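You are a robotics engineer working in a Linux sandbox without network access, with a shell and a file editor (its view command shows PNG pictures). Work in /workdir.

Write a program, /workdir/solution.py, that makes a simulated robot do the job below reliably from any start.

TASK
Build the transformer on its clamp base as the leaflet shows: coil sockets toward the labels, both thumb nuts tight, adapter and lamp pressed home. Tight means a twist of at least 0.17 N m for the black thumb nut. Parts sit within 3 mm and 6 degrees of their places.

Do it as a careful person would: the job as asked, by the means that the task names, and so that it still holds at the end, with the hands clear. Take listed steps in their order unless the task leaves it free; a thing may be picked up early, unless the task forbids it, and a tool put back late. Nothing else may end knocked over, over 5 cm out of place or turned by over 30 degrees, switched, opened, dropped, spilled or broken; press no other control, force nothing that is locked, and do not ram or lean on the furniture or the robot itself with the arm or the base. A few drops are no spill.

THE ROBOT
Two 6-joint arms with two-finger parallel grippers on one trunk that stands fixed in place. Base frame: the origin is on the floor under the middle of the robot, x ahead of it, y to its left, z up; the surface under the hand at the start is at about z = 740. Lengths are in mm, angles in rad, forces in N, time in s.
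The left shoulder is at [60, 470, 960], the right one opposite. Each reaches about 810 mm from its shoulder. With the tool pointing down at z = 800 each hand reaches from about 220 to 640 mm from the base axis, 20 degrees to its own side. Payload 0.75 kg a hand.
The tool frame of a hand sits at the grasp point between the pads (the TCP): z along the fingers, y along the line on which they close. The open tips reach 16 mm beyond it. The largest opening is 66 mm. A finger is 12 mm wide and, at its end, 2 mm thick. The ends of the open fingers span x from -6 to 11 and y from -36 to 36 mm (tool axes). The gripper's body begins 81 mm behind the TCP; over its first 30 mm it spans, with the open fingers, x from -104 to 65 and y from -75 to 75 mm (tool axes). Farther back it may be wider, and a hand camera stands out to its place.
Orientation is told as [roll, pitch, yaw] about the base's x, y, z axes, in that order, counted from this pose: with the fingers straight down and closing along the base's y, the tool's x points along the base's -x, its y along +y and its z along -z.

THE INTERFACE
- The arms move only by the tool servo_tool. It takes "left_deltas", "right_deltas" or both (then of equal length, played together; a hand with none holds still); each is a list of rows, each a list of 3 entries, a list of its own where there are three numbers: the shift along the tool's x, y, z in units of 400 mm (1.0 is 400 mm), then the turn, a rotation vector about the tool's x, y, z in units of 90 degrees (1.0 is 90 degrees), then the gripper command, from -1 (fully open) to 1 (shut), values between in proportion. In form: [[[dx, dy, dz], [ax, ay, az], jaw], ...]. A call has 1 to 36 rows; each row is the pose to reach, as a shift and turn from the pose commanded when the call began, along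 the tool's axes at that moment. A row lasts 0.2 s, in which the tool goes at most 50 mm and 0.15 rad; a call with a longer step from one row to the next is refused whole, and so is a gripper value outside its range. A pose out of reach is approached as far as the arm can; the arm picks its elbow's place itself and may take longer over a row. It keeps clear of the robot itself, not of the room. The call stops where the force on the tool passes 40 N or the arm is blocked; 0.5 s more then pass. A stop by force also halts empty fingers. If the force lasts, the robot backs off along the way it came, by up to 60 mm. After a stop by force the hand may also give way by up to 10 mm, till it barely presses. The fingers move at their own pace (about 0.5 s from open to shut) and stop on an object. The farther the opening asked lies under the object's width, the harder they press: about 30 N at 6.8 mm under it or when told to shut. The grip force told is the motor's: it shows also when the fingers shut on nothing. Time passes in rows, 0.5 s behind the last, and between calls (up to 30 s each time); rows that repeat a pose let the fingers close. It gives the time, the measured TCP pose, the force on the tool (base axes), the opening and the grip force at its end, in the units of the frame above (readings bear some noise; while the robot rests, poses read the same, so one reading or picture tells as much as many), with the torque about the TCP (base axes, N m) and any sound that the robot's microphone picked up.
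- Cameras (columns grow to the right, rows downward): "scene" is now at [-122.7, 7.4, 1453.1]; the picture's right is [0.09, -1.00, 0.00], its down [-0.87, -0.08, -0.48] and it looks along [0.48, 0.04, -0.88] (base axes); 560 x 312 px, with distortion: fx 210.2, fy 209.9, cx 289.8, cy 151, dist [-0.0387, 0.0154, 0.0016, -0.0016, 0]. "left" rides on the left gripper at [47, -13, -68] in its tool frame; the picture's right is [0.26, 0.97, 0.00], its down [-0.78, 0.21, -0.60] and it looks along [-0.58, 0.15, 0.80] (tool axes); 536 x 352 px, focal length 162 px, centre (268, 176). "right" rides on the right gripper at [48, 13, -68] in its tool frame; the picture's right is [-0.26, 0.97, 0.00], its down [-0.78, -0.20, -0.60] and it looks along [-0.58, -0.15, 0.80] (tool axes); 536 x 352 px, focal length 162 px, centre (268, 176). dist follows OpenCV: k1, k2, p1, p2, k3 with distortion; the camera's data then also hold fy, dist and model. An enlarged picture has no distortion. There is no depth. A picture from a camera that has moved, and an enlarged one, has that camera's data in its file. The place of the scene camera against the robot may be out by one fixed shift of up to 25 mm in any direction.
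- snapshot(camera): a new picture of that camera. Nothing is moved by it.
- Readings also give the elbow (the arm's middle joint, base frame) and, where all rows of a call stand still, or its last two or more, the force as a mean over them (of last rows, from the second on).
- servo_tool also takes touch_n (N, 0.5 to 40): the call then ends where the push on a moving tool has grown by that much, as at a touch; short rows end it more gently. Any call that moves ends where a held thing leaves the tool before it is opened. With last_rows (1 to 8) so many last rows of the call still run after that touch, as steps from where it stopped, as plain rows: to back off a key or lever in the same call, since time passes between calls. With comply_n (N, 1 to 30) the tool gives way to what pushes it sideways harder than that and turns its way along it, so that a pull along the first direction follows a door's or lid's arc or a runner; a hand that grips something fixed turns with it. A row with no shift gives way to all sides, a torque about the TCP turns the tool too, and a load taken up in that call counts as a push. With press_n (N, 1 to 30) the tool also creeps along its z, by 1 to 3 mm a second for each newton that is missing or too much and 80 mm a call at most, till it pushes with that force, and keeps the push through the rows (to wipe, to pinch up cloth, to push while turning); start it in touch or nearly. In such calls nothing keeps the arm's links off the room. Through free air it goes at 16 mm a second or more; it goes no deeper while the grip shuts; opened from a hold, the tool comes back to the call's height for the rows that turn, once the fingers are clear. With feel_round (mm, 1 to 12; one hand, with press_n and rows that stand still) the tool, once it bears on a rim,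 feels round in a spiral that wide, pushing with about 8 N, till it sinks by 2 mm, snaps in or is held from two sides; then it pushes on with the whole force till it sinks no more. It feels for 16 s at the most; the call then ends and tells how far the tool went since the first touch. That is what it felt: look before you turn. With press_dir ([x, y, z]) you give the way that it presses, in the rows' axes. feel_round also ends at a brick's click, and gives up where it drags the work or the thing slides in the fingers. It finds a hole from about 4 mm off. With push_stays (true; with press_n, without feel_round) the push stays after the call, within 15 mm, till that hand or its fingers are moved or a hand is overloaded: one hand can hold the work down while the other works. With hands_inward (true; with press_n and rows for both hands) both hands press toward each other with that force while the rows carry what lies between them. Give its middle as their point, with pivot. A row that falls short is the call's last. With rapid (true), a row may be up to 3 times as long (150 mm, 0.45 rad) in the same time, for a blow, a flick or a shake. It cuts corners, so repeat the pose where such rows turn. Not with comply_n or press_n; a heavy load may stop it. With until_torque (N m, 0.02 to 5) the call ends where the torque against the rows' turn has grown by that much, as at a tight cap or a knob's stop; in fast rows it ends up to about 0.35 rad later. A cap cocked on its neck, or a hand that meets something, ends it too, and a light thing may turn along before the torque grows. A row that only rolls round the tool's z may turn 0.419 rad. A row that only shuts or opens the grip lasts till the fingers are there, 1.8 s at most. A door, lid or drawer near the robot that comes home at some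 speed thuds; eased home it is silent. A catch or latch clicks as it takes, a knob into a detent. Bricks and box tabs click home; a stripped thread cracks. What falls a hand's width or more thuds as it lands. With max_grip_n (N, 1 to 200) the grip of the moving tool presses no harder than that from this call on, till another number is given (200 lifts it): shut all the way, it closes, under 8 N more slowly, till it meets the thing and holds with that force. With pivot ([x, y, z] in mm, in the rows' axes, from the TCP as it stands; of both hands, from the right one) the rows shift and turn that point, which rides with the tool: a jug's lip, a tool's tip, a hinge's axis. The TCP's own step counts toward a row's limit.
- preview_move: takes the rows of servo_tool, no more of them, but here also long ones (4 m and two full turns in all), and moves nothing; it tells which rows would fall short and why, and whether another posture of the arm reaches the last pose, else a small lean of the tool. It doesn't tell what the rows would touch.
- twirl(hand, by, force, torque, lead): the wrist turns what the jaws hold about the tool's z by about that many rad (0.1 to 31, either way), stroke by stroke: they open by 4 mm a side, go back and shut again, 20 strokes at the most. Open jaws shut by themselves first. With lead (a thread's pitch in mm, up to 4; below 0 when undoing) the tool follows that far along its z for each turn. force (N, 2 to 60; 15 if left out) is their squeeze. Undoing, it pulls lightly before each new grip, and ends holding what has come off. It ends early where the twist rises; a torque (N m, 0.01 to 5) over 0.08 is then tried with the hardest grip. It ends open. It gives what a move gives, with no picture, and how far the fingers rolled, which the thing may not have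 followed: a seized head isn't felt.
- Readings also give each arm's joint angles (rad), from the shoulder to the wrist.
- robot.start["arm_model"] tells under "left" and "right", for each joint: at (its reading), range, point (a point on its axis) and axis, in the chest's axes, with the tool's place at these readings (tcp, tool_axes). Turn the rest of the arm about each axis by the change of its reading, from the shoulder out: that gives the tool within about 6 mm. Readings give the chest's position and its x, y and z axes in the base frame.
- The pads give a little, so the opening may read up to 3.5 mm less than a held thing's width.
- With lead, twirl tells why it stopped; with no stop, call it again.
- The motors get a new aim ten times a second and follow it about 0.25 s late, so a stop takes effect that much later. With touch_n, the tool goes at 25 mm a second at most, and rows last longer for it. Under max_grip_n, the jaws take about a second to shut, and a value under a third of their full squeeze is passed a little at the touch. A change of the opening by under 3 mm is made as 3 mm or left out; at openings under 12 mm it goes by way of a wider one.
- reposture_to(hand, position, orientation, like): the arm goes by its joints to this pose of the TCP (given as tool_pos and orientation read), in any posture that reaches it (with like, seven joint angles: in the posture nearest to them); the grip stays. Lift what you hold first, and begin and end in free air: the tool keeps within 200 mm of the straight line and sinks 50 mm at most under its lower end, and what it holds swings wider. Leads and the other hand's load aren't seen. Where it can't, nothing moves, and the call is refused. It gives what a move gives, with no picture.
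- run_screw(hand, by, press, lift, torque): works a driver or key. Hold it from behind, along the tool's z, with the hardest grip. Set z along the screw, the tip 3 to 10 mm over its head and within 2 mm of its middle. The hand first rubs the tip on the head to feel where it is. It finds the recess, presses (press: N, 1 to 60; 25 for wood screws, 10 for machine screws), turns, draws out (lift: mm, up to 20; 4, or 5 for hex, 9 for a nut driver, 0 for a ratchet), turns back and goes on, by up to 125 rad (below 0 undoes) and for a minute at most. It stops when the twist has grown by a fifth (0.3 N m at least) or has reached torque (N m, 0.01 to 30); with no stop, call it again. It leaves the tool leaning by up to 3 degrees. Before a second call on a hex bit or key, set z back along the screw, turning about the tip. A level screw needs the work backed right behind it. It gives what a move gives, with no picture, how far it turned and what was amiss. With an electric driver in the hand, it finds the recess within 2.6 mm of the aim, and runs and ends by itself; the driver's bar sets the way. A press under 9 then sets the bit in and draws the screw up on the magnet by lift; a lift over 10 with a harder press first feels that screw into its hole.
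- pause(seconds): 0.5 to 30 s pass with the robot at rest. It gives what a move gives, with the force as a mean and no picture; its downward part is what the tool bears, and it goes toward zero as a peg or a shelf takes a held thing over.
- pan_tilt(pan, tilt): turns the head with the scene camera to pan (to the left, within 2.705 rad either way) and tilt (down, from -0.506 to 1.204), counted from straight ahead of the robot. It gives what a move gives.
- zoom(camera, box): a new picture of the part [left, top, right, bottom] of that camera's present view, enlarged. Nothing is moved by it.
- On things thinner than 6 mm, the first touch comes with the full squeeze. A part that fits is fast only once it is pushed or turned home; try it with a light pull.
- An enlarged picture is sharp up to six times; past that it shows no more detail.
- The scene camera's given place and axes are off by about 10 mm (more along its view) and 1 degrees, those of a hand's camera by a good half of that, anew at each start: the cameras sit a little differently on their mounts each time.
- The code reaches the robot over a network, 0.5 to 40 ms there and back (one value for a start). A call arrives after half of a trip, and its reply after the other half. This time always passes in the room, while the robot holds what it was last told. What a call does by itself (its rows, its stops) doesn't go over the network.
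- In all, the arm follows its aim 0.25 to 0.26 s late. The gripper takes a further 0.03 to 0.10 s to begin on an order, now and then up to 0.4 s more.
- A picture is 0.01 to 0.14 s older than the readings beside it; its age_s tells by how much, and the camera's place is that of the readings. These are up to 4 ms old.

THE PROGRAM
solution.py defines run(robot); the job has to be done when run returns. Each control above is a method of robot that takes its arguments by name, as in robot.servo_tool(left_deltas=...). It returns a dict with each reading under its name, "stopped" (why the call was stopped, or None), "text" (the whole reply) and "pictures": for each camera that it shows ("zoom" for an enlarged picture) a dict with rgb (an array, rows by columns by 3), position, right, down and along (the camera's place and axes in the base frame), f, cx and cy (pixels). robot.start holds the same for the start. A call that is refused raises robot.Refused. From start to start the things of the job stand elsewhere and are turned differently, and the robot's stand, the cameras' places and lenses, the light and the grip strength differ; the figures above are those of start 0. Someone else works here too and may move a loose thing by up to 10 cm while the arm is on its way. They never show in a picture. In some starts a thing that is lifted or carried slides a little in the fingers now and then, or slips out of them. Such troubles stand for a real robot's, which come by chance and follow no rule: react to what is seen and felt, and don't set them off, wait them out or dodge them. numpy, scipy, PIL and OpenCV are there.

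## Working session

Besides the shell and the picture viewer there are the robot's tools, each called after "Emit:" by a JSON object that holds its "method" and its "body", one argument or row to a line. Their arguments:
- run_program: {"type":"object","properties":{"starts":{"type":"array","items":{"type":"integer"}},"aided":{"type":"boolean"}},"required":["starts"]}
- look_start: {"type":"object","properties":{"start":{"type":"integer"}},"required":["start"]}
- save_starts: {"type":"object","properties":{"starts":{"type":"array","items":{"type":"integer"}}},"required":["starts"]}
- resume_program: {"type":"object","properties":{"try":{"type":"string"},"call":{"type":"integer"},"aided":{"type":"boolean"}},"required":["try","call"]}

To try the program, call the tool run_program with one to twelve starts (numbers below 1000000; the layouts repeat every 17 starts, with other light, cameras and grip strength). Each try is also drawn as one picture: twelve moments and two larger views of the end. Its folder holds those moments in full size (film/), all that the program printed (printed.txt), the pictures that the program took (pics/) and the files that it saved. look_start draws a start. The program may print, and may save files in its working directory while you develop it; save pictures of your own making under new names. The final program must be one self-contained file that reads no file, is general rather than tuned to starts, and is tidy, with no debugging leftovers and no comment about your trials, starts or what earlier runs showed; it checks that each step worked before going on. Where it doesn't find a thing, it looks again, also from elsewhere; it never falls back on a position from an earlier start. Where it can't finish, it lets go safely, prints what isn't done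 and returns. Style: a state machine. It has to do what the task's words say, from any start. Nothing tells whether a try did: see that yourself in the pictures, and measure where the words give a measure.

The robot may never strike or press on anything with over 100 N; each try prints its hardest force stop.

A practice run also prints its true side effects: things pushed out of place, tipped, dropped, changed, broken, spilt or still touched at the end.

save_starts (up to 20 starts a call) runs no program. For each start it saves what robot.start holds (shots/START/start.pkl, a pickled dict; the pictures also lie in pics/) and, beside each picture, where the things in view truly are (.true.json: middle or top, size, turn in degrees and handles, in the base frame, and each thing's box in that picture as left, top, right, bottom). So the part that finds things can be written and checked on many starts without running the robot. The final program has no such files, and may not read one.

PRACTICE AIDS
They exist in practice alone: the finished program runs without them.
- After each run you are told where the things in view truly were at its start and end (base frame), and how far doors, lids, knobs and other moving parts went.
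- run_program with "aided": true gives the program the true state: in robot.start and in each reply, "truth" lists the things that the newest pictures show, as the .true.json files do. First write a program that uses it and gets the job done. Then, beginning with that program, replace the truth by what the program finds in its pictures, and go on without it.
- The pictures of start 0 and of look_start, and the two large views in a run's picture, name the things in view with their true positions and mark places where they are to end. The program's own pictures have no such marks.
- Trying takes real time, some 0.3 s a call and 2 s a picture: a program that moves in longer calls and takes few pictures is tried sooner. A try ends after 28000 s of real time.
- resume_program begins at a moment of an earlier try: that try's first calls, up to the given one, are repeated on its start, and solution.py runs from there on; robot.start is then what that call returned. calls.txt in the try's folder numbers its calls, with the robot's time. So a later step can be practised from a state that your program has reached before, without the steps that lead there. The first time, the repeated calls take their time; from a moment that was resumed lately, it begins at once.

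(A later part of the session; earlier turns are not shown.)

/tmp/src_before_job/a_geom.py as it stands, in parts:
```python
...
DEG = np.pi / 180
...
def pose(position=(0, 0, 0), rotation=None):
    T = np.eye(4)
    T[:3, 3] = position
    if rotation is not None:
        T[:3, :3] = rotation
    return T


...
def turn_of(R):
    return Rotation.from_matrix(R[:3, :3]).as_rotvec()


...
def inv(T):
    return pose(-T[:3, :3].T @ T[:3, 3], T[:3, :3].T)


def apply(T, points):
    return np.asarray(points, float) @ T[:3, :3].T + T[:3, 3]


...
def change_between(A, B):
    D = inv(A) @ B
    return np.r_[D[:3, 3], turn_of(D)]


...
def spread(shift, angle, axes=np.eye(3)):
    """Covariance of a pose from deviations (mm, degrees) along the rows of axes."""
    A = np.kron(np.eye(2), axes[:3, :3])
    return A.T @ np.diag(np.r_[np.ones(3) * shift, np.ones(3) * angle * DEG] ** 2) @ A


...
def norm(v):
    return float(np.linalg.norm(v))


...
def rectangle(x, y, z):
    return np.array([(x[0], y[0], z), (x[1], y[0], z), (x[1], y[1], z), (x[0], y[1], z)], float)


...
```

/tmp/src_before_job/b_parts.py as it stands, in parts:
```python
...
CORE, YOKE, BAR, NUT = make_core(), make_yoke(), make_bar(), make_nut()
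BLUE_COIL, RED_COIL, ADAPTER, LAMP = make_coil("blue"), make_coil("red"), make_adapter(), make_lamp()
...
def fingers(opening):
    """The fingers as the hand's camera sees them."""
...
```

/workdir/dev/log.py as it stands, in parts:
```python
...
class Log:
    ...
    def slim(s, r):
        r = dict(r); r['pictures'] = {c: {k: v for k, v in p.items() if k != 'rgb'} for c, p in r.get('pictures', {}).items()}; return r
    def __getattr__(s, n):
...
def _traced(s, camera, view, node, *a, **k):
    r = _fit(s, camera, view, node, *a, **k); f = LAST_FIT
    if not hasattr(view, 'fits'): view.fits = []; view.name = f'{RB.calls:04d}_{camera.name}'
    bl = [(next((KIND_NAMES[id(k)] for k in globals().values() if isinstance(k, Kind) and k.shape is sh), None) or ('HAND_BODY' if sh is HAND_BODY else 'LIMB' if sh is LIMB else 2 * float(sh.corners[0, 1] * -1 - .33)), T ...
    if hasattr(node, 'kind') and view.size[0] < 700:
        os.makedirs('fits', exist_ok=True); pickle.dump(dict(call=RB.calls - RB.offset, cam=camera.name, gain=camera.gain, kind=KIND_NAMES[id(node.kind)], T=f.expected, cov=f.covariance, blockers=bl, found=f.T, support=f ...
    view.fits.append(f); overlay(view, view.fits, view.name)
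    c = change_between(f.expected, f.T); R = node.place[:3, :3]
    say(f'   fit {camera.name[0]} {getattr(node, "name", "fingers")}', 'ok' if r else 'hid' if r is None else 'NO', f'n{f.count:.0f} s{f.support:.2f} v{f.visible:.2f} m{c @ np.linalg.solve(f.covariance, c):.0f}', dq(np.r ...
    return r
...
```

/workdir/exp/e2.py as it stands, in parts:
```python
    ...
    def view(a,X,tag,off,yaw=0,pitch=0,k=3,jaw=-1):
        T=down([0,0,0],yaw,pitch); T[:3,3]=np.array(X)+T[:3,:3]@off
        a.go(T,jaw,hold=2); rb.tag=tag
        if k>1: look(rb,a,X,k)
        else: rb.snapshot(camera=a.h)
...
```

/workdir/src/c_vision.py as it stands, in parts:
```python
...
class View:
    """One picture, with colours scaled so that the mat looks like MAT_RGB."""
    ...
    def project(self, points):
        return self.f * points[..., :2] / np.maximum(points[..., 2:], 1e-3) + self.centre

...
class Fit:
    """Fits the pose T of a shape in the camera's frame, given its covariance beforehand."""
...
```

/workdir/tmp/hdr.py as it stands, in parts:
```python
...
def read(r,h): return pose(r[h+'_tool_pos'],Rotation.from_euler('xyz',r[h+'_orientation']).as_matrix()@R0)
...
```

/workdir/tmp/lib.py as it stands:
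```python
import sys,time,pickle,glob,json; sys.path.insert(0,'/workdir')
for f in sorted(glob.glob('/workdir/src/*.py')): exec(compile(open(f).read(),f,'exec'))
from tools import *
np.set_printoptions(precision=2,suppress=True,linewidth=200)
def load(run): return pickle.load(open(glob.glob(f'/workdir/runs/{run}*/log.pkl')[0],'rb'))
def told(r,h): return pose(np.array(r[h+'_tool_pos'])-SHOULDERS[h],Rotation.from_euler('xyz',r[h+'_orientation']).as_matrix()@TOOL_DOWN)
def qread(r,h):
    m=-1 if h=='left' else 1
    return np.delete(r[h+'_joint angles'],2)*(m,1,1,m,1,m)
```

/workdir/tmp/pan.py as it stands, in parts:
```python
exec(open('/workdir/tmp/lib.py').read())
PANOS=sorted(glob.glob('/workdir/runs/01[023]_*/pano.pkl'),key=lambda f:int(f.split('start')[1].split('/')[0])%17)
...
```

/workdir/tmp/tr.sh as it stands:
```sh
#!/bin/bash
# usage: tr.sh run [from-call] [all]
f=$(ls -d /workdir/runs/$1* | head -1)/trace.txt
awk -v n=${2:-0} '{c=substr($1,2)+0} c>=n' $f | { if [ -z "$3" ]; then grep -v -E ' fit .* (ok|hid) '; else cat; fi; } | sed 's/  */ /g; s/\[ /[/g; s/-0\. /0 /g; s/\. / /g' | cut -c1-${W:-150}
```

```bash
cd /workdir && W=170 tmp/tr.sh 029_start0 | grep -v -E '  ?off \[|== (approach|grasp|carry)' | awk '/thumb nut left/{f=1} f' | head -75
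```

```text
[399 474s] thumb nut left at [374.4 41.3 756.5 0 0 18.9] grasp [-3.9 2.2 11.4 171.6 -46 11.3] rest False
[413 495s] width 23.1 24.4 30.0
[415 497s] in hand [0 0.1 0.5 0.1 0.9 0 ]
[415 497s] == align (450)
[419 509s] off seat [0.3 0.6 29.8 -0.4 -0.7 0 ] F [0.5, 0.1, 4.0] T[1 1 32.] y150 t1
[422 510s] off seat [-0.4 0.4 23.2 0 0 0 ] F [2.6, -1.5, 4.0] T[0 1 26.] y150 t1
[425 512s] off seat [0.1 -0.6 18.8 -0.2 -0.1 0 ] F [2.7, -1.7, 4.3] T[0 0 20.] y150 t1
[428 513s] off seat [0.2 -0.3 15.8 -0.2 -0.1 0 ] F [2.1, -3.0, 4.2] T[1 0 18.] y150 t1
[428 513s] == insert (464)
[431 514s] off seat [0 0.3 8.8 0 0.1 0 ] F [0.3, 0.7, 4.2] T[0 0 10.] y150 t1
[434 516s] off seat [-0.4 -0.1 3.9 -0.1 0.1 0 ] F [0.1, 0.2, 6.3] T[0 0 6.] y153 t0
[434 516s] == release (468)
[437 519s] released [-0.2 0 3.9 -0.2 0.7 0 ] T[0 0 6.] y153 t0
[437 519s] == run_down (470)
[448 530s] stroke twist 0.05 22.9 8.5 h 4.1 T[0 0 6.] y-80 t0
[459 542s] stroke twist 0.08 22.6 8.2 h 3.7 T[0 0 4.] y50 t0
[468 553s] stroke twist 0.07 22.6 9.3 h 2.8 T[0 0 4.] y185 t0
[477 564s] stroke twist 0.02 22.6 8.4 h 2.5 T[0 0 4.] y-41 t0
[488 576s] stroke twist 0.09 22.8 7.5 h 1.6 T[0 0 2.] y94 t0
[497 586s] stroke twist 0.06 22.6 7.4 h 1.1 T[0 0 2.] y229 t0
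[506 596s] stroke twist 0.03 22.8 8.8 h 0.5 T[0 0 2.] y5 t0
[517 608s] stroke twist -0.02 22.6 8.8 h -0.2 T[0 0 2.] y138 t0
[526 619s] stroke twist 0.0 22.6 8.4 h -0.9 T[0 0 0.] y-86 t0
[535 630s] stroke twist 0.14 22.1 8.7 h -1.3 T[0 0 0.] y132 t0
[546 643s] SETBACK thumb nut the left arm was stopped: stopped in row 3 (left hand): the held thing left the tool; the commanded pose is now the measured one
[546 643s] == recover (575)
[548 645s] == search (576)
[559 652s] == check (582)
[562 657s] check [('thumb nut', 0.717450297809054, array([0.1, 0.7, -2.1, 0.1, 0.5, 0 ]))]
[562 657s] == choose (585)
[562 657s] == run_down (585)
[572 673s] SETBACK thumb nut the left arm was stopped: stopped in row 7 (left hand): the held thing left the tool; the commanded pose is now the measured one
[572 673s] == recover (596)
[575 677s] == search (598)
[585 681s] fit s board NO n376 s0.70 v0.93 m71 [1.3 -2.2 0.2 -0.5 0.2 -0.6]
[585 681s] == check (603)
[588 686s] check [('thumb nut', 0.7078614026000084, array([0.2, 0.6, -2 , 0.4, 0.3, 0 ]))]
[588 686s] == choose (606)
[588 686s] == run_down (606)
[599 702s] stroke twist 0.14 17.6 8.2 h -1.7 T[0 -1 0.] y123 t1
[609 714s] SETBACK thumb nut the left arm was stopped: stopped in row 7 (left hand): the held thing left the tool; the commanded pose is now the measured one
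[609 714s] == recover (627)
[611 716s] == search (628)
[621 720s] fit s board NO n323 s0.62 v0.89 m139 [1.7 -2.9 0.9 -0.8 0.4 -0.8]
[621 720s] == check (633)
[624 726s] check [('thumb nut', 0.7019695216313374, array([0.1, 0.5, -1.9, -0.1, -0.2, 0 ]))]
[624 726s] == choose (636)
[624 726s] == run_down (636)
[634 741s] SETBACK thumb nut the left arm was stopped: stopped in row 7 (left hand): the held thing left the tool; the commanded pose is now the measured one
[634 741s] == recover (646)
[637 745s] == search (648)
[647 749s] fit s board NO n266 s0.50 v0.86 m66 [2.2 0.1 1.2 0.1 0.3 -0.4]
[647 749s] == check (653)
[650 754s] check [('thumb nut', 0.7082833627815236, array([0.1, 0.5, -1.9, 0.1, 0.3, 0 ]))]
[650 754s] == choose (656)
[650 754s] == run_down (656)
[661 771s] stroke twist 0.11 18.9 7.5 h -1.9 T[0 -1 0.] y123 t1
[674 784s] stroke twist 0.11 18.0 8.3 h -1.9 T[0 0 0.] y123 t0
[684 794s] SETBACK thumb nut the left arm was stopped: stopped in row 7 (left hand): the held thing left the tool; the commanded pose is now the measured one
[684 794s] == recover (688)
[687 798s] == search (689)
[697 802s] fit s board NO n275 s0.52 v0.86 m92 [2.6 0 1.5 0.1 0.4 -0.4]
[697 802s] == check (694)
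[700 808s] check [('thumb nut', 0.7103099512365392, array([0 , 0.5, -1.9, 0 , 0.6, 0 ]))]
[700 808s] == choose (697)
[700 808s] == run_down (697)
[711 824s] stroke twist 0.06 20.1 8.8 h -1.7 T[0 0 0.] y122 t0
[719 833s] SETBACK thumb nut the left arm was stopped: stopped in row 6 (left hand): the held thing left the tool; the commanded pose is now the measured one
[719 833s] == recover (716)
[721 836s] == search (718)
[731 840s] fit s board NO n277 s0.52 v0.87 m104 [2.8 0 1.6 0.1 0.4 -0.4]
[731 840s] == check (723)
[734 846s] check [('thumb nut', 0.6942453214895685, array([0.1, 0.8, -2 , 0.4, 0.6, 0 ]))]
[734 846s] == choose (726)
[734 846s] == run_down (726)
```

```bash
cd /workdir && W=170 tmp/tr.sh 029_start2 | grep -v -E '  ?off \[|== (approach|grasp|carry)' | awk '/red coil (left|right)/{f=1} f' | head -34
```

```text
[153 182s] red coil right at [676.8 -185.5 766.7 -24.7 -1.3 -177.8] grasp [9.8 0 19.5 0 -127.5 0 ] rest False
[158 196s] fit r red coil NO n74 s0.19 v1.00 m13 [-7.7 -0.2 2.9 -0.5 -2.6 -0.6]
[162 196s] locate right red coil 1.41 [670 -219.7 768.6 31.6 0 177.2]
[162 196s] == choose (186)
[162 196s] red coil right at [669.6 -219.6 766.8 26.2 2.5 177.8] grasp [9.3 0 20.7 0 -135 0 ] rest False
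[174 209s] width 45.2 46 33.7
[176 211s] in hand [-1.4 0 0.4 0.1 -0.1 0 ]
[176 211s] == align (199)
[179 225s] fit r core NO n28 s0.28 v0.37 m24 [-1.9 0.3 1 0 -1.3 0.6]
[180 225s] off seat [-5.1 0.5 65.2 0.2 0.2 -0.1] F [3.5, 2.4, 2.5] T[-25 0 65.] y0 t1
[182 226s] fit r core NO n16 s0.12 v0.40 m0 [0 -0.1 0 0 -0.1 0.1]
[183 226s] off seat [-0.3 1.3 59.1 0.1 -0.1 -0.1] F [19.4, 14.1, -5.4] T[-19 2 59.] y0 t1
[185 228s] fit r core NO n22 s0.17 v0.38 m15 [-1.3 -0.1 1.3 0.2 -0.7 0.7]
[186 228s] fit s red coil NO n71 s0.30 v0.69 m0 [0 -0.2 -0.2 0 0.1 0 ]
[186 228s] off seat [-0.1 0.8 53.7 0 0.2 -0.2] F [-1.7, -0.6, 2.7] T[-19 2 54.] y0 t1
[188 229s] fit r core NO n12 s0.08 v0.37 m1 [-0.3 0.3 0.5 0.1 -0.2 0.1]
[189 229s] fit s red coil NO n70 s0.28 v0.71 m0 [0 0.3 -0.2 0 0 0 ]
[189 229s] off seat [0.7 0 51.4 -0.1 0.1 0 ] F [4.2, 1.8, 2.0] T[-18 0 52.] y0 t1
[189 229s] == insert (214)
[191 231s] fit r core NO n22 s0.18 v0.38 m12 [-1.2 -0.4 1.1 0.3 -0.7 0.6]
[192 231s] fit s red coil NO n73 s0.29 v0.71 m0 [0.2 0.4 0.1 0 0.1 0 ]
[192 231s] off seat [0.3 -0.3 49.4 -0.1 0.2 0.1] F [-4.0, -5.6, 6.2] T[-19 0 50.] y0 t1
[192 231s] SETBACK red coil it has come down on the rim
[192 231s] == recover (217)
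[196 233s] == align (219)
[198 235s] fit r core NO n21 s0.20 v0.38 m27 [-1.5 3.6 1.9 0.4 -1 0.3]
[199 235s] off seat [-1.4 0.2 65.5 0 -0.1 -0.1] F [-7.8, -5.9, 0.3] T[-20 0 66.] y0 t1
[201 236s] fit r core NO n21 s0.17 v0.43 m15 [-1.3 -0.6 1.1 0.1 -0.8 0.2]
[202 236s] off seat [0.2 -0.6 59 0 0 0.2] F [3.7, 2.7, 2.8] T[-19 0 60.] y0 t1
[204 238s] fit r core NO n14 s0.08 v0.41 m1 [-0.2 0.2 0.4 0.1 -0.1 0 ]
[205 238s] off seat [-0.2 0.5 54.8 0 0.1 0 ] F [5.4, 2.8, 3.4] T[-19 0 56.] y0 t1
[207 239s] fit r core NO n17 s0.15 v0.38 m10 [-1 -0.2 0.9 0.1 -0.5 0.6]
[208 239s] fit s red coil NO n70 s0.28 v0.70 m0 [0.2 0.1 0.2 0.1 0 0 ]
[208 239s] off seat [-0.1 0.7 52.6 0 0 -0.1] F [3.6, 3.2, 3.7] T[-19 0 54.] y0 t1
```

```bash
cd /workdir && ls runs/029_start0/fits/*.jpg | awk -F/ '{print $4}' | awk -F_ '$1>=400 && $1<=570' | tr '\n' ' '; cd runs/029_start0; rm -f ../../tmp/a.png; python ../../tools.py ../../tmp/a.png 2 0.9 fits/0415_left.jpg fits/0437_left.jpg fits/0562_left.jpg fits/0532_left.jpg
```

```text
0404_left.jpg 0407_left.jpg 0408_left.jpg 0410_left.jpg 0412_left.jpg 0415_left.jpg 0418_left.jpg 0419_scene.jpg 0421_left.jpg 0422_scene.jpg 0424_left.jpg 0425_scene.jpg 0427_left.jpg 0428_scene.jpg 0430_left.jpg 0431_scene.jpg 0433_left.jpg 0434_scene.jpg 0437_left.jpg 0440_left.jpg 0441_left.jpg 0443_left.jpg 0445_left.jpg 0452_left.jpg 0454_left.jpg 0456_left.jpg 0463_left.jpg 0465_left.jpg 0472_left.jpg 0474_left.jpg 0481_left.jpg 0483_left.jpg 0485_left.jpg 0492_left.jpg 0494_left.jpg 0501_left.jpg 0503_left.jpg 0510_left.jpg 0512_left.jpg 0514_left.jpg 0521_left.jpg 0523_left.jpg 0530_left.jpg 0532_left.jpg 0539_left.jpg 0541_left.jpg 0543_left.jpg 0559_scene.jpg 0562_left.jpg 0565_left.jpg 0566_left.jpg 0568_left.jpg 0570_left.jpg 
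```

View /workdir/tmp/a.png

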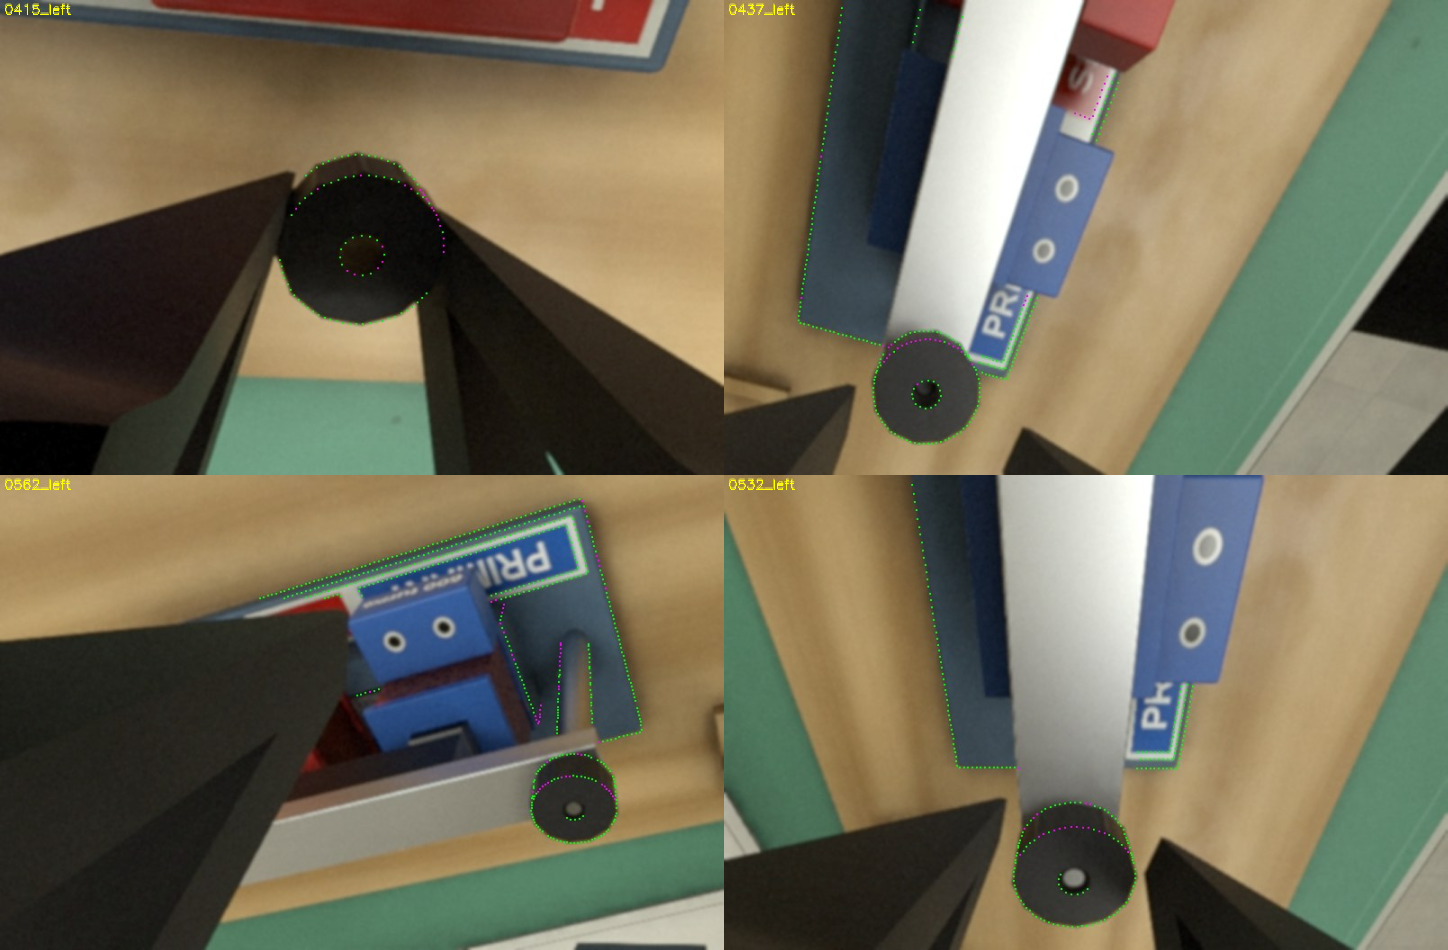

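```bash
cd /workdir && python - <<'EOF'
import json
for t in json.load(open('shots/0/pics/000_scene.true.json'))['things']:
    if 'nut' in t['name'] or 'base' in t['name'] or 'bar' in t['name']: print(t)
EOF
ls runs/029_start0/pics | sed -n '1,3p'; python - <<'EOF'
import cv2,glob,numpy as np
ims=[]
for run,c,box in (('029_start0',562,(330,150,450,270)),('029_start0',588,(330,150,450,270)),('029_start0',404,None),('029_start0',532,(170,200,310,340))):
    f=glob.glob(f'/workdir/runs/{run}/pics/*{c}_zoom.png')
    im=cv2.imread(f[0]); 
    if box is None: box=(190,100,350,260)
    im=im[box[1]:box[3],box[0]:box[2]]
    im=cv2.LUT(im,(255*(np.arange(256)/255)**.55).astype(np.uint8))
    ims.append(cv2.resize(im,(400,400),interpolation=cv2.INTER_CUBIC))
cv2.imwrite('/workdir/tmp/a.png',np.hstack(ims))
EOF
```

```text
{'name': 'clamp bar', 'centre': [522.0, 265.0, 764.0], 'size': [184.0, 22.0, 10.0], 'yaw': -90.0, 'tilt': 0, 'foot_top_z': [759.0, 769.0], 'box': [217, 89, 260, 97]}
{'name': 'black thumb nut', 'centre': [324.0, -232.0, 756.0], 'size': [25.0, 25.0, 15.0], 'yaw': 83.0, 'tilt': 0, 'foot_top_z': [749.0, 764.0], 'box': [355, 138, 363, 144]}
{'name': 'black thumb nut', 'centre': [345.0, -170.0, 756.0], 'size': [25.0, 25.0, 15.0], 'yaw': 90.0, 'tilt': 0, 'foot_top_z': [749.0, 764.0], 'box': [340, 132, 346, 138]}
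{'name': 'clamp base', 'centre': [445.0, 70.0, 813.0], 'size': [200.0, 104.0, 128.0], 'yaw': -90.0, 'tilt': 0, 'foot_top_z': [749.0, 877.0], 'box': [257, 88, 308, 124]}
000_left.json
000_left.png
000_right.jsonTraceback (most recent call last):
  File "<stdin>", line 5, in <module>
IndexError: list index out of range
```

View /workdir/tmp/a.png

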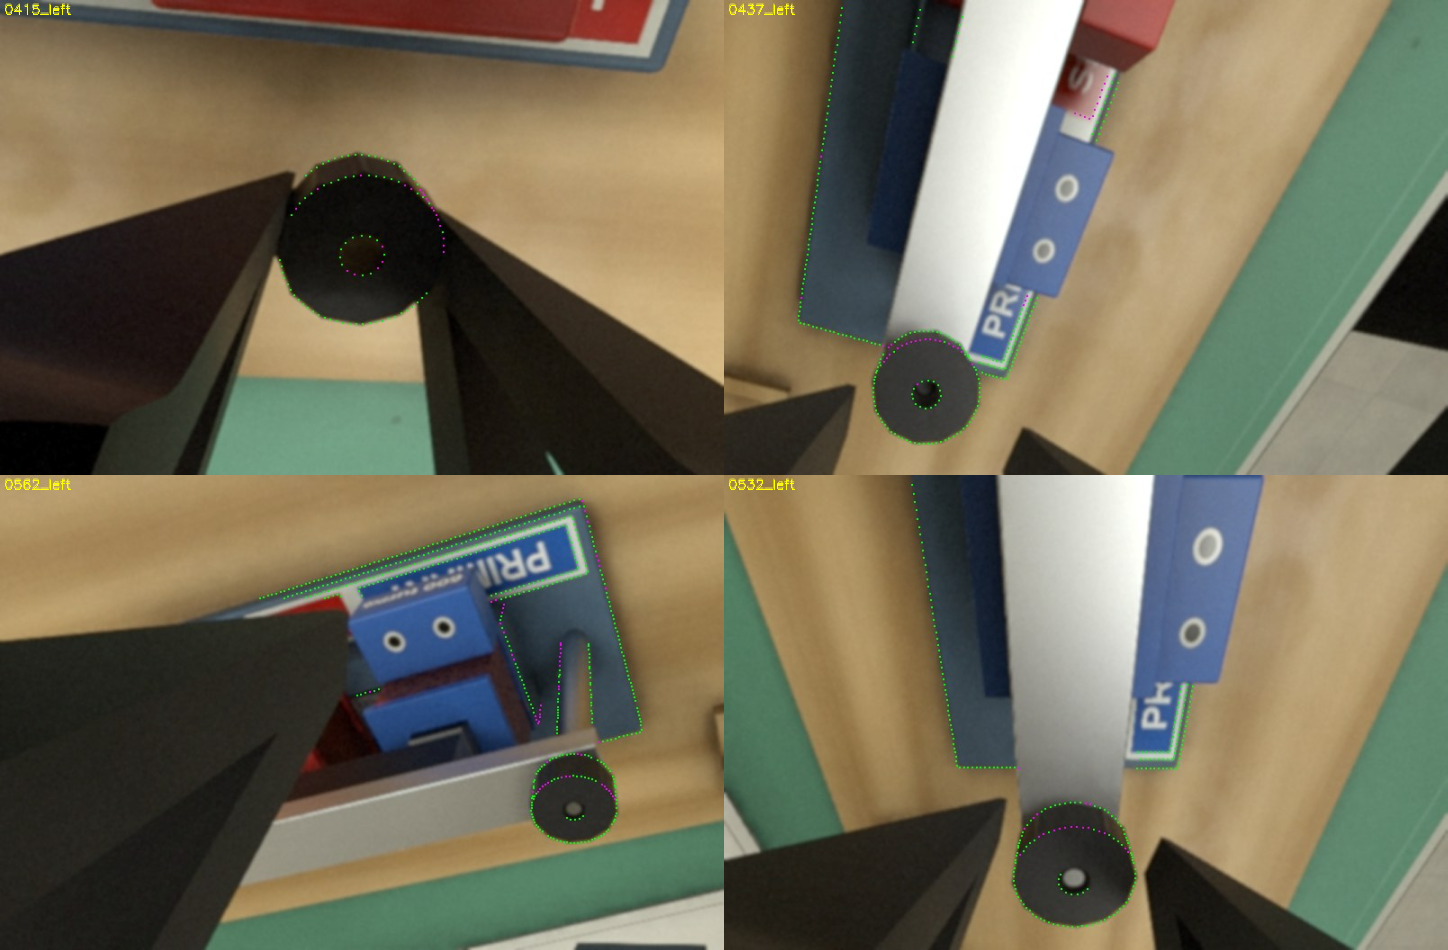

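```bash
cd /workdir && ls runs/029_start0/pics | grep png | sed -n '280,290p' | tr '\n' ' '; ls runs/029_start0/pics | wc -l; ls runs/029_start0/pics | tail -3; grep -c . runs/029_start0/calls.txt; sed -n '560,563p' runs/029_start0/calls.txt | cut -c1-150
```

```text
321_zoom.png 322_zoom.png 324_zoom.png 325_zoom.png 327_zoom.png 328_zoom.png 330_zoom.png 331_zoom.png 333_zoom.png 334_zoom.png 336_zoom.png 1294
998_zoom.png
999_zoom.json
999_zoom.png
1098
560 655.7 s servo_tool
561 657.2 s servo_tool
562 657.2 s zoom
563 662.0 s servo_tool
```

```bash
cd /workdir && ls runs/029_start0/pics | grep -E '^(40[2-5]|56[0-3]|58[6-9]|53[0-3])_.*png' | tr '\n' ' '; ls runs/029_start0/pics | sed 's/_.*//' | sort -n | uniq | tail -1
```

```text
403_zoom.png 404_zoom.png 532_zoom.png 562_zoom.png 1148
```

```bash
cd /workdir && rm -f tmp/a.png && python - <<'EOF'
import cv2,glob,numpy as np
ims=[]
for run,c,box in (('029_start0',562,(330,150,450,270)),('029_start0',404,None),('029_start0',532,(190,210,320,340))):
    f=glob.glob(f'/workdir/runs/{run}/pics/*{c}_zoom.png')
    im=cv2.imread(f[0]); 
    if box is None: box=(190,100,350,260)
    im=im[box[1]:box[3],box[0]:box[2]]
    im=cv2.LUT(im,(255*(np.arange(256)/255)**.55).astype(np.uint8))
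    ims.append(cv2.resize(im,(400,400),interpolation=cv2.INTER_CUBIC))
cv2.imwrite('/workdir/tmp/a.png',np.hstack(ims))
EOF
```

```text
(no output)
```

View /workdir/tmp/a.png

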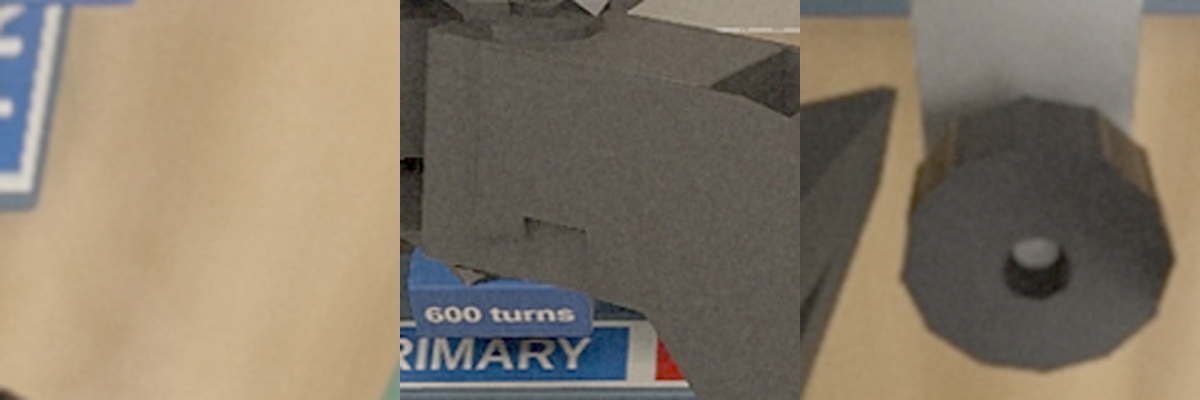

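```bash
cd /workdir && cat > tmp/lib2.py <<'EOF'
import os
exec(open('/workdir/tmp/lib.py').read())
say=lambda *a:None
def rundir(run): return glob.glob(f'/workdir/runs/{run}*')[0]
def picture(run,call):
    d=rundir(run); log=load(run); z=[i for i,l in enumerate(log) if l[0]=='zoom']
    files=sorted(glob.glob(d+'/pics/*_zoom.png'),key=lambda f:int(os.path.basename(f).split('_')[0]))
    files=files[len(files)-len(z):]
    p=dict(log[call][2]['pictures']['zoom']); p['rgb']=cv2.imread(files[z.index(call)])[...,::-1]; return p
def fitcase(run,name):
    c=pickle.load(open(f'{rundir(run)}/fits/{name}.pkl','rb')); v=View(picture(run,c['call']),c['gain'])
    bl=[(globals()[n].shape if isinstance(n,str) and isinstance(globals()[n],Kind) else globals()[n] if isinstance(n,str) else fingers(round(n)),T,m) for n,T,m in c['blockers']]
    return c,v,bl
def dq(c): return np.r_[c[:3], c[3:] / DEG].round(1)
def pq(T): return np.r_[T[:3, 3], turn_of(T) / DEG].round(1)
def draw(view,fits,k=1.5):
    im = np.clip(view.rgb, 0, 255).astype(np.uint8)[..., ::-1]
    im = cv2.resize(cv2.LUT(im, (255 * (np.arange(256) / 255) ** .7).astype(np.uint8)), None, fx=k, fy=k, interpolation=cv2.INTER_CUBIC)
    for f in fits:
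        if not hasattr(f, 'edge'): continue
        for p, w in zip(view.project(apply(f.T, f.edge.local)), f.weight):
            x, y = ((p + .5) * k - .5).round().astype(int)
            cv2.rectangle(im, (x, y), (x + 1, y + 1), (0, 255, 0) if w > .5 else (255, 0, 255), -1)
    return im
EOF
cat > tmp/t1.py <<'EOF'
exec(open('/workdir/tmp/lib2.py').read())
for run,call,cam in (('029_start0',562,'left'),('029_start0',588,'left'),('029_start0',541,'left'),('029_start0',566,'left'),('029_start0',570,'left')):
    c,v,bl=fitcase(run,f'{call:04d}_{cam}_0'); B=c['found']; out=f"{call} f{v.f:.0f} cam {inv(B)[:3,3].round(0)}"
    for kind,seat,cov in ((BAR,(0,0,109),spread((.2,.2,3),.2)),(BLUE_COIL,(-35,0,56),spread((.2,.2,3),.3)),(NUT,(-82,0,121.5),spread((.1,.1,3),.3))):
        T=B@pose(seat); f=Fit(v,kind.shape,T,cov,[b for b in bl if b[0] is not kind.shape])
        out+=f' | n{f.count:.0f} s{f.support:.2f} {change_between(T,f.T)[:3].round(1)}'
    T=B@pose((-82,0,121.5)); f=Fit(v,NUT.shape,T,spread(3,.3),[b for b in bl if b[0] is not NUT.shape]); out+=f' | free {change_between(T,f.T)[:3].round(1)}'
    print(out)
EOF
python tmp/t1.py; W=120 tmp/tr.sh 029_start0 | grep -E 'off seat|released|check \[' | sed -n '22,40p'
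```

```text
562 f478 cam [-114. -109.  273.] | n262 s0.74 [ 0.1 -0.2 -0.1] | n231 s0.63 [-0.3  0.3 -0.8] | n76 s0.67 [ 0.1 -0.  -0.8] | free [ 0.5  1.1 -2.2]
588 f498 cam [-108. -112.  272.] | n246 s0.75 [ 0.1 -0.1 -0.5] | n228 s0.62 [-0.3  0.3 -1.3] | n79 s0.67 [ 0.1 -0.  -1. ] | free [ 0.5  0.8 -2. ]
541 f281 cam [-37.   5. 191.] | n110 s0.75 [ 0.   0.7 -1.8] | n88 s0.52 [ 0.1  0.5 -3. ] | n81 s0.68 [ 0.   0.1 -1.7] | free [ 0.1  0.1 -1.7]
566 f323 cam [-38.   4. 214.] | n117 s0.78 [ 0.   0.7 -1.7] | n108 s0.56 [-0.1  0.7 -3. ] | n83 s0.70 [-0.1  0.1 -1.6] | free [-0.3  0.1 -2. ]
570 f282 cam [-37.   3. 190.] | n106 s0.74 [ 0.   0.8 -1.7] | n86 s0.51 [ 0.   0.7 -2.8] | n84 s0.69 [-0.   0.1 -1.6] | free [-0.2  0.2 -1.8]
[227 304s] off seat [0.2 0.6 45 0 -0.1 0.1] F [0.8, -0.9, 2.5] T[1 0 45.] y0 t1
[230 308s] off seat [0.1 0.7 0.1 0.2 -0.2 0.1] F [2.0, -2.0, 6.6] T[1 2 0.] y0 t0
[233 311s] released [0.1 1 0.1 0.6 0.3 0 ] T[1 0 0.] y0 t1
[236 317s] check [('blue coil', 0.7728178917942811, array([-0.6, 0.7, -0.6, 0.5, -0.7, -0.1])), ('red coil', 0.733731070
[253 337s] off seat [-0.1 0.5 14.7 1.5 0.4 0.3] F [3.2, -1.8, 2.7] T[1 0 15.] y180 t1
[256 339s] off seat [0.1 0.5 8.7 -0.1 0 0 ] F [-11.0, 9.1, -2.9] T[1 0 9.] y180 t1
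[259 340s] off seat [-0.8 -0.4 2.2 -0.2 0.3 -0.2] F [-6.5, 7.6, -2.3] T[0 0 3.] y180 t1
[262 341s] off seat [0.7 0.4 2.1 0 -0.4 0.3] F [12.2, -11.3, -5.9] T[1 0 3.] y180 t1
[265 342s] off seat [0.5 0.7 -0.4 0.1 0.1 -0.1] F [-12.6, 13.6, -1.3] T[1 1 0.] y180 t1
[268 346s] released [0.4 0.9 -0.8 -0.6 -0.2 -0.1] T[1 1 0.] y180 t0
[271 352s] check [('red coil', 0.7448218901856524, array([0.3, 0.6, 0 , 0.3, 0.8, 0.3])), ('yoke', 0.7935478645055738, a
[289 377s] off seat [1.2 -0.9 40.6 -1.7 -0.2 0.4] F [-6.3, 7.4, -0.9] T[1 -1 42.] y180 t1
[292 378s] off seat [-0.1 0.7 33.8 -0.1 -0.2 0.2] F [17.3, -17.4, -1.3] T[0 1 35.] y180 t3
[295 380s] off seat [-0.5 -0.3 27.7 0.1 0.1 0 ] F [-7.2, 7.0, -0.5] T[0 1 28.] y180 t3
[298 381s] off seat [0.6 0 26.8 -0.2 -0.1 0 ] F [1.0, -1.3, 3.1] T[1 1 28.] y180 t3
[301 383s] off seat [0.5 -0.5 19.3 -0.3 2.1 0 ] F [2.7, -2.1, 3.9] T[0 1 19.] y180 t3
[304 385s] off seat [0.8 -0.3 1.8 -0.2 -0.1 -0.1] F [10.2, -11.6, -1.2] T[1 1 3.] y180 t2
[307 388s] released [0.8 0.7 -0.4 -0.4 0.2 0.1] T[1 1 0.] y180 t0
[310 395s] check [('yoke', 0.5870583156360012, array([-0.1, 0.1, 0.2, 0.2, 0.7, -1.2])), ('bar', 0.7686295299055034, arr
```

```bash
cd /workdir && W=130 tmp/tr.sh 029_start7 | grep -E 'stroke|tighten|SETBACK|== (run_down|tighten)|NO' | head -50 | cut -c1-110; python - <<'EOF'
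exec(open('/workdir/tmp/lib2.py').read())
log=load('029_start7'); last=None
for i,l in enumerate(log):
    t=[x for x in l[2].get('truth') or [] if x['name']=='clamp base']
    if t:
        s=(t[0]['centre'][:2],t[0]['yaw'])
        if last is None or norm(np.subtract(s[0],last[0]))>2.5 or abs(s[1]-last[1])>2: print(i,s,end='; '); last=s
EOF
```

```text
[315 372s] == run_down (326)
[327 388s] stroke twist 0.08 23.7 8.4 h 4.2 T[0 0 6.] y149 t0
[340 400s] stroke twist 0.13 22.8 8.2 h 3.6 T[0 0 4.] y-83 t0
[351 411s] stroke twist 0.08 22.6 8.7 h 2.8 T[0 0 4.] y50 t0
[364 424s] stroke twist 0.06 22.6 7.9 h 2.4 T[0 0 4.] y186 t0
[373 434s] stroke twist -0.01 22.6 8.7 h 2.0 T[0 0 2.] y-41 t0
[380 443s] stroke twist 0.04 22.6 8.2 h 1.5 T[0 0 2.] y95 t0
[389 453s] stroke twist 0.07 22.6 8.1 h 0.6 T[0 0 2.] y229 t0
[398 463s] stroke twist -0.0 22.6 8.3 h -0.0 T[0 0 2.] y5 t0
[407 473s] stroke twist 0.04 22.6 8.5 h -0.7 T[0 0 0.] y139 t0
[418 486s] SETBACK thumb nut the left arm was stopped: stopped in row 3 (left hand): the held thing left the t
[435 502s] == run_down (449)
[446 518s] stroke twist 0.21 21.1 10.6 h -1.7 T[0 0 0.] y-5 t0
[447 519s] == tighten (462)
[457 526s] tighten -0.75 0.44 23.6 None T[0 0 0.] y-8 t0
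[458 527s] tighten -0.74 0.32 23.6 None T[0 0 0.] y-9 t0
[459 528s] tighten -0.69 0.41 23.7 None T[0 0 0.] y-9 t0
[460 528s] tighten -0.68 0.3 23.7 None T[0 0 0.] y-9 t0
[461 529s] tighten -0.62 0.33 23.8 None T[0 0 0.] y-10 t0
[462 530s] tighten -0.56 0.26 23.8 None T[0 0 0.] y-10 t0
[463 531s] tighten -0.51 0.25 23.8 None T[0 0 0.] y-10 t0
[464 531s] tighten -0.44 0.22 23.8 None T[0 0 0.] y-10 t0
[465 532s] tighten -0.38 0.16 23.6 None T[0 0 0.] y-10 t0
[466 533s] tighten -0.31 0.11 23.2 None T[0 0 0.] y-10 t0
[467 534s] tighten -0.23 0.04 22.5 None T[0 0 0.] y-10 t0
[468 534s] tighten -0.17 0.24 22.3 None T[0 0 0.] y-10 t0
[469 535s] tighten -0.12 0.41 22.2 None T[0 0 0.] y-11 t0
[470 536s] tighten -0.11 0.18 22.2 None T[0 0 0.] y-11 t0
[471 536s] tighten -0.07 0.47 22.3 None T[0 0 0.] y-13 t0
[472 537s] tighten -0.06 0.31 22.3 None T[0 0 0.] y-13 t0
[473 538s] tighten -0.02 0.47 22.3 None T[0 0 0.] y-15 t0
[474 538s] tighten -0.01 0.29 22.3 None T[0 0 0.] y-15 t0
[475 539s] tighten 0.02 0.52 22.3 None T[0 0 0.] y-17 t0
[476 540s] tighten 0.03 0.29 22.3 None T[0 0 0.] y-17 t0
[477 541s] tighten 0.07 0.55 22.3 None T[0 0 0.] y-19 t0
[478 541s] tighten 0.07 0.28 22.3 None T[0 0 0.] y-19 t0
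[479 542s] tighten 0.11 0.59 22.5 None T[0 0 0.] y-21 t0
[480 543s] tighten 0.11 0.23 22.5 None T[0 0 0.] y-21 t0
[481 544s] tighten 0.15 0.52 22.6 None T[0 0 0.] y-22 t0
[482 544s] tighten 0.16 0.3 22.6 None T[0 0 0.] y-22 t0
[483 545s] tighten 0.2 0.55 22.9 None T[0 0 0.] y-23 t0
[484 546s] tighten 0.2 0.31 22.9 None T[0 0 0.] y-23 t0
[485 546s] tighten 0.25 0.54 23.2 None T[0 0 0.] y-23 t0
[486 547s] tighten 0.26 0.26 23.2 None T[0 0 0.] y-23 t0
[487 548s] tighten 0.3 0.48 23.4 None T[0 0 0.] y-24 t0
[488 549s] tighten 0.31 0.3 23.4 None T[0 0 0.] y-24 t0
[489 549s] tighten 0.36 0.48 23.6 None T[0 0 0.] y-24 t0
[490 550s] tighten 0.37 0.3 23.6 None T[0 0 0.] y-24 t0
[491 551s] tighten 0.42 0.47 23.7 None T[0 0 0.] y-25 t0
[492 552s] tighten 0.42 0.33 23.7 None T[0 0 0.] y-25 t0
0 ([445.0, 70.0], -90.0); 418 ([442.0, 71.0], -88.0); 673 ([441.0, 67.0], -89.0); 675 ([460.0, 74.0], -78.0); 676 ([449.0, 86.0], -79.0); 
```

```bash
cd /workdir && W=150 tmp/tr.sh 029_start7 655 all | head -24 | cut -c1-130; grep -c crack runs/029_start7/trace.txt; python - <<'EOF'
exec(open('/workdir/tmp/lib2.py').read())
log=load('029_start7')
for i in range(668,680):
    n,k,r,_=log[i]
    if n=='servo_tool': print(i,len(k['right_deltas']),r['right_tool_pos'],r['right_ft_force'],r['right_gripper_width'],r['right_joint angles'][-1],r['stopped'])
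EOF
```

```text
[657 727s] fit s board ok n432 s0.79 v0.98 m27 [-1 -1 -1 -0.1 -0.1 -0.1]
[657 727s] fit s leaflet ok n107 s0.66 v1.00 m1 [-0.1 0.1 0 -0.2 0 0 ]
[657 727s] fit s base ok n531 s0.76 v0.60 m1 [0.6 -1.2 0.1 0 0 -0.3]
[657 727s] fit s lamp ok n104 s0.70 v1.00 m0 [0.1 -0.1 -0.1 0 0 0 ]
[657 727s] fit s adapter ok n107 s0.67 v1.00 m0 [0 0 0 0 0 0.1]
[657 727s] == check (635)
[660 734s] fit l base ok n495 s0.81 v0.47 m3 [0.8 0.5 0.9 -0.1 -0.5 0.1]
[660 734s] fit l thumb nut ok n45 s0.67 v0.55 m0 [0.2 0.2 -0.5 0.2 0.2 -0.2]
[660 734s] fit l thumb nut ok n51 s0.76 v0.62 m0 [0.2 -0.4 -0.4 -0.3 0 0.1]
[660 734s] check [('thumb nut', 0.6698351862488707, array([-0.2, 0.2, -1.6, 0.1, 0.4, 0 ])), ('thumb nut', 0.7577768304486712, arr
[660 734s] == choose (639)
[660 734s] == run_down (639)
[665 746s] fit r fingers ok n161 s0.77 v1.00 m2 [0 0.2 -0.4 -0.1 -0.2 0.2]
[666 746s] fit r base ok n206 s0.76 v0.32 m1 [-0.7 -0.4 0.6 0 0 0 ]
[666 746s] fit r thumb nut ok n81 s0.76 v0.86 m2 [0.4 -0.6 -0.7 0.2 0.3 -0.1]
[668 748s] fit r base ok n213 s0.77 v0.33 m0 [-0.1 0.2 0.1 -0.1 -0.1 0 ]
[668 748s] fit r thumb nut ok n87 s0.78 v0.91 m1 [0.2 -0.2 -0.3 0.1 0.1 0 ]
[670 749s] fit r base ok n209 s0.76 v0.32 m1 [-0.4 -0.4 -0.4 -0.2 -0.1 0 ]
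[670 749s] fit r thumb nut ok n86 s0.74 v0.92 m1 [0.2 -0.1 -0.3 0 0.1 0 ]
[673 755s] stroke twist 0.15 11.7 5.9 h -1.8 T[0 1 0.] y26 t0
[677 760s] fit r base NO n37 s0.13 v0.32 m3 [-1.1 1.2 0.3 -0.1 0.2 0.3]
[677 760s] fit r thumb nut NO n2 s0.03 v0.70 m0 [0.3 0.3 0 0 0 0 ]
[677 760s] SETBACK thumb nut it is not on its stud
[677 760s] == recover (659)
0
669 3 [444.2, -15.0, 884.3] [3.2, 3.0, 4.7] 34.0 -2.021 None
671 2 [443.5, -15.0, 880.2] [-8.9, -9.9, 0.5] 23.2 -2.016 None
672 7 [441.4, -15.1, 878.3] [5.5, 6.1, 8.4] 23.1 0.773 None
673 3 [434.6, -3.6, 880.0] [2.9, 13.5, 2.8] 11.7 1.97 None
674 2 [434.4, -1.9, 882.0] [-9.0, -10.1, -1.3] 34.0 1.969 None
675 7 [453.5, -29.9, 873.5] [11.2, 3.2, 10.9] 33.3 -0.826 None
676 3 [463.9, -35.5, 874.5] [0.6, -16.1, -0.7] 33.4 -2.037 None
678 6 [455.4, -40.9, 908.2] [16.5, 18.1, -0.3] 34.0 -2.075 None
679 25 [316.3, -460.7, 1061.9] [10.2, 1.3, 4.0] 34.0 -0.173 None
```

```bash
cd /workdir/runs/029_start2; rm -f ../../tmp/a.png; python ../../tools.py ../../tmp/a.png 3 0.6 fits/0158_right.jpg fits/0171_right.jpg fits/0176_right.jpg fits/0179_right.jpg fits/0180_scene.jpg fits/0189_scene.jpg || ls fits/01[5-8]*jpg
```

```text
(no output)
```

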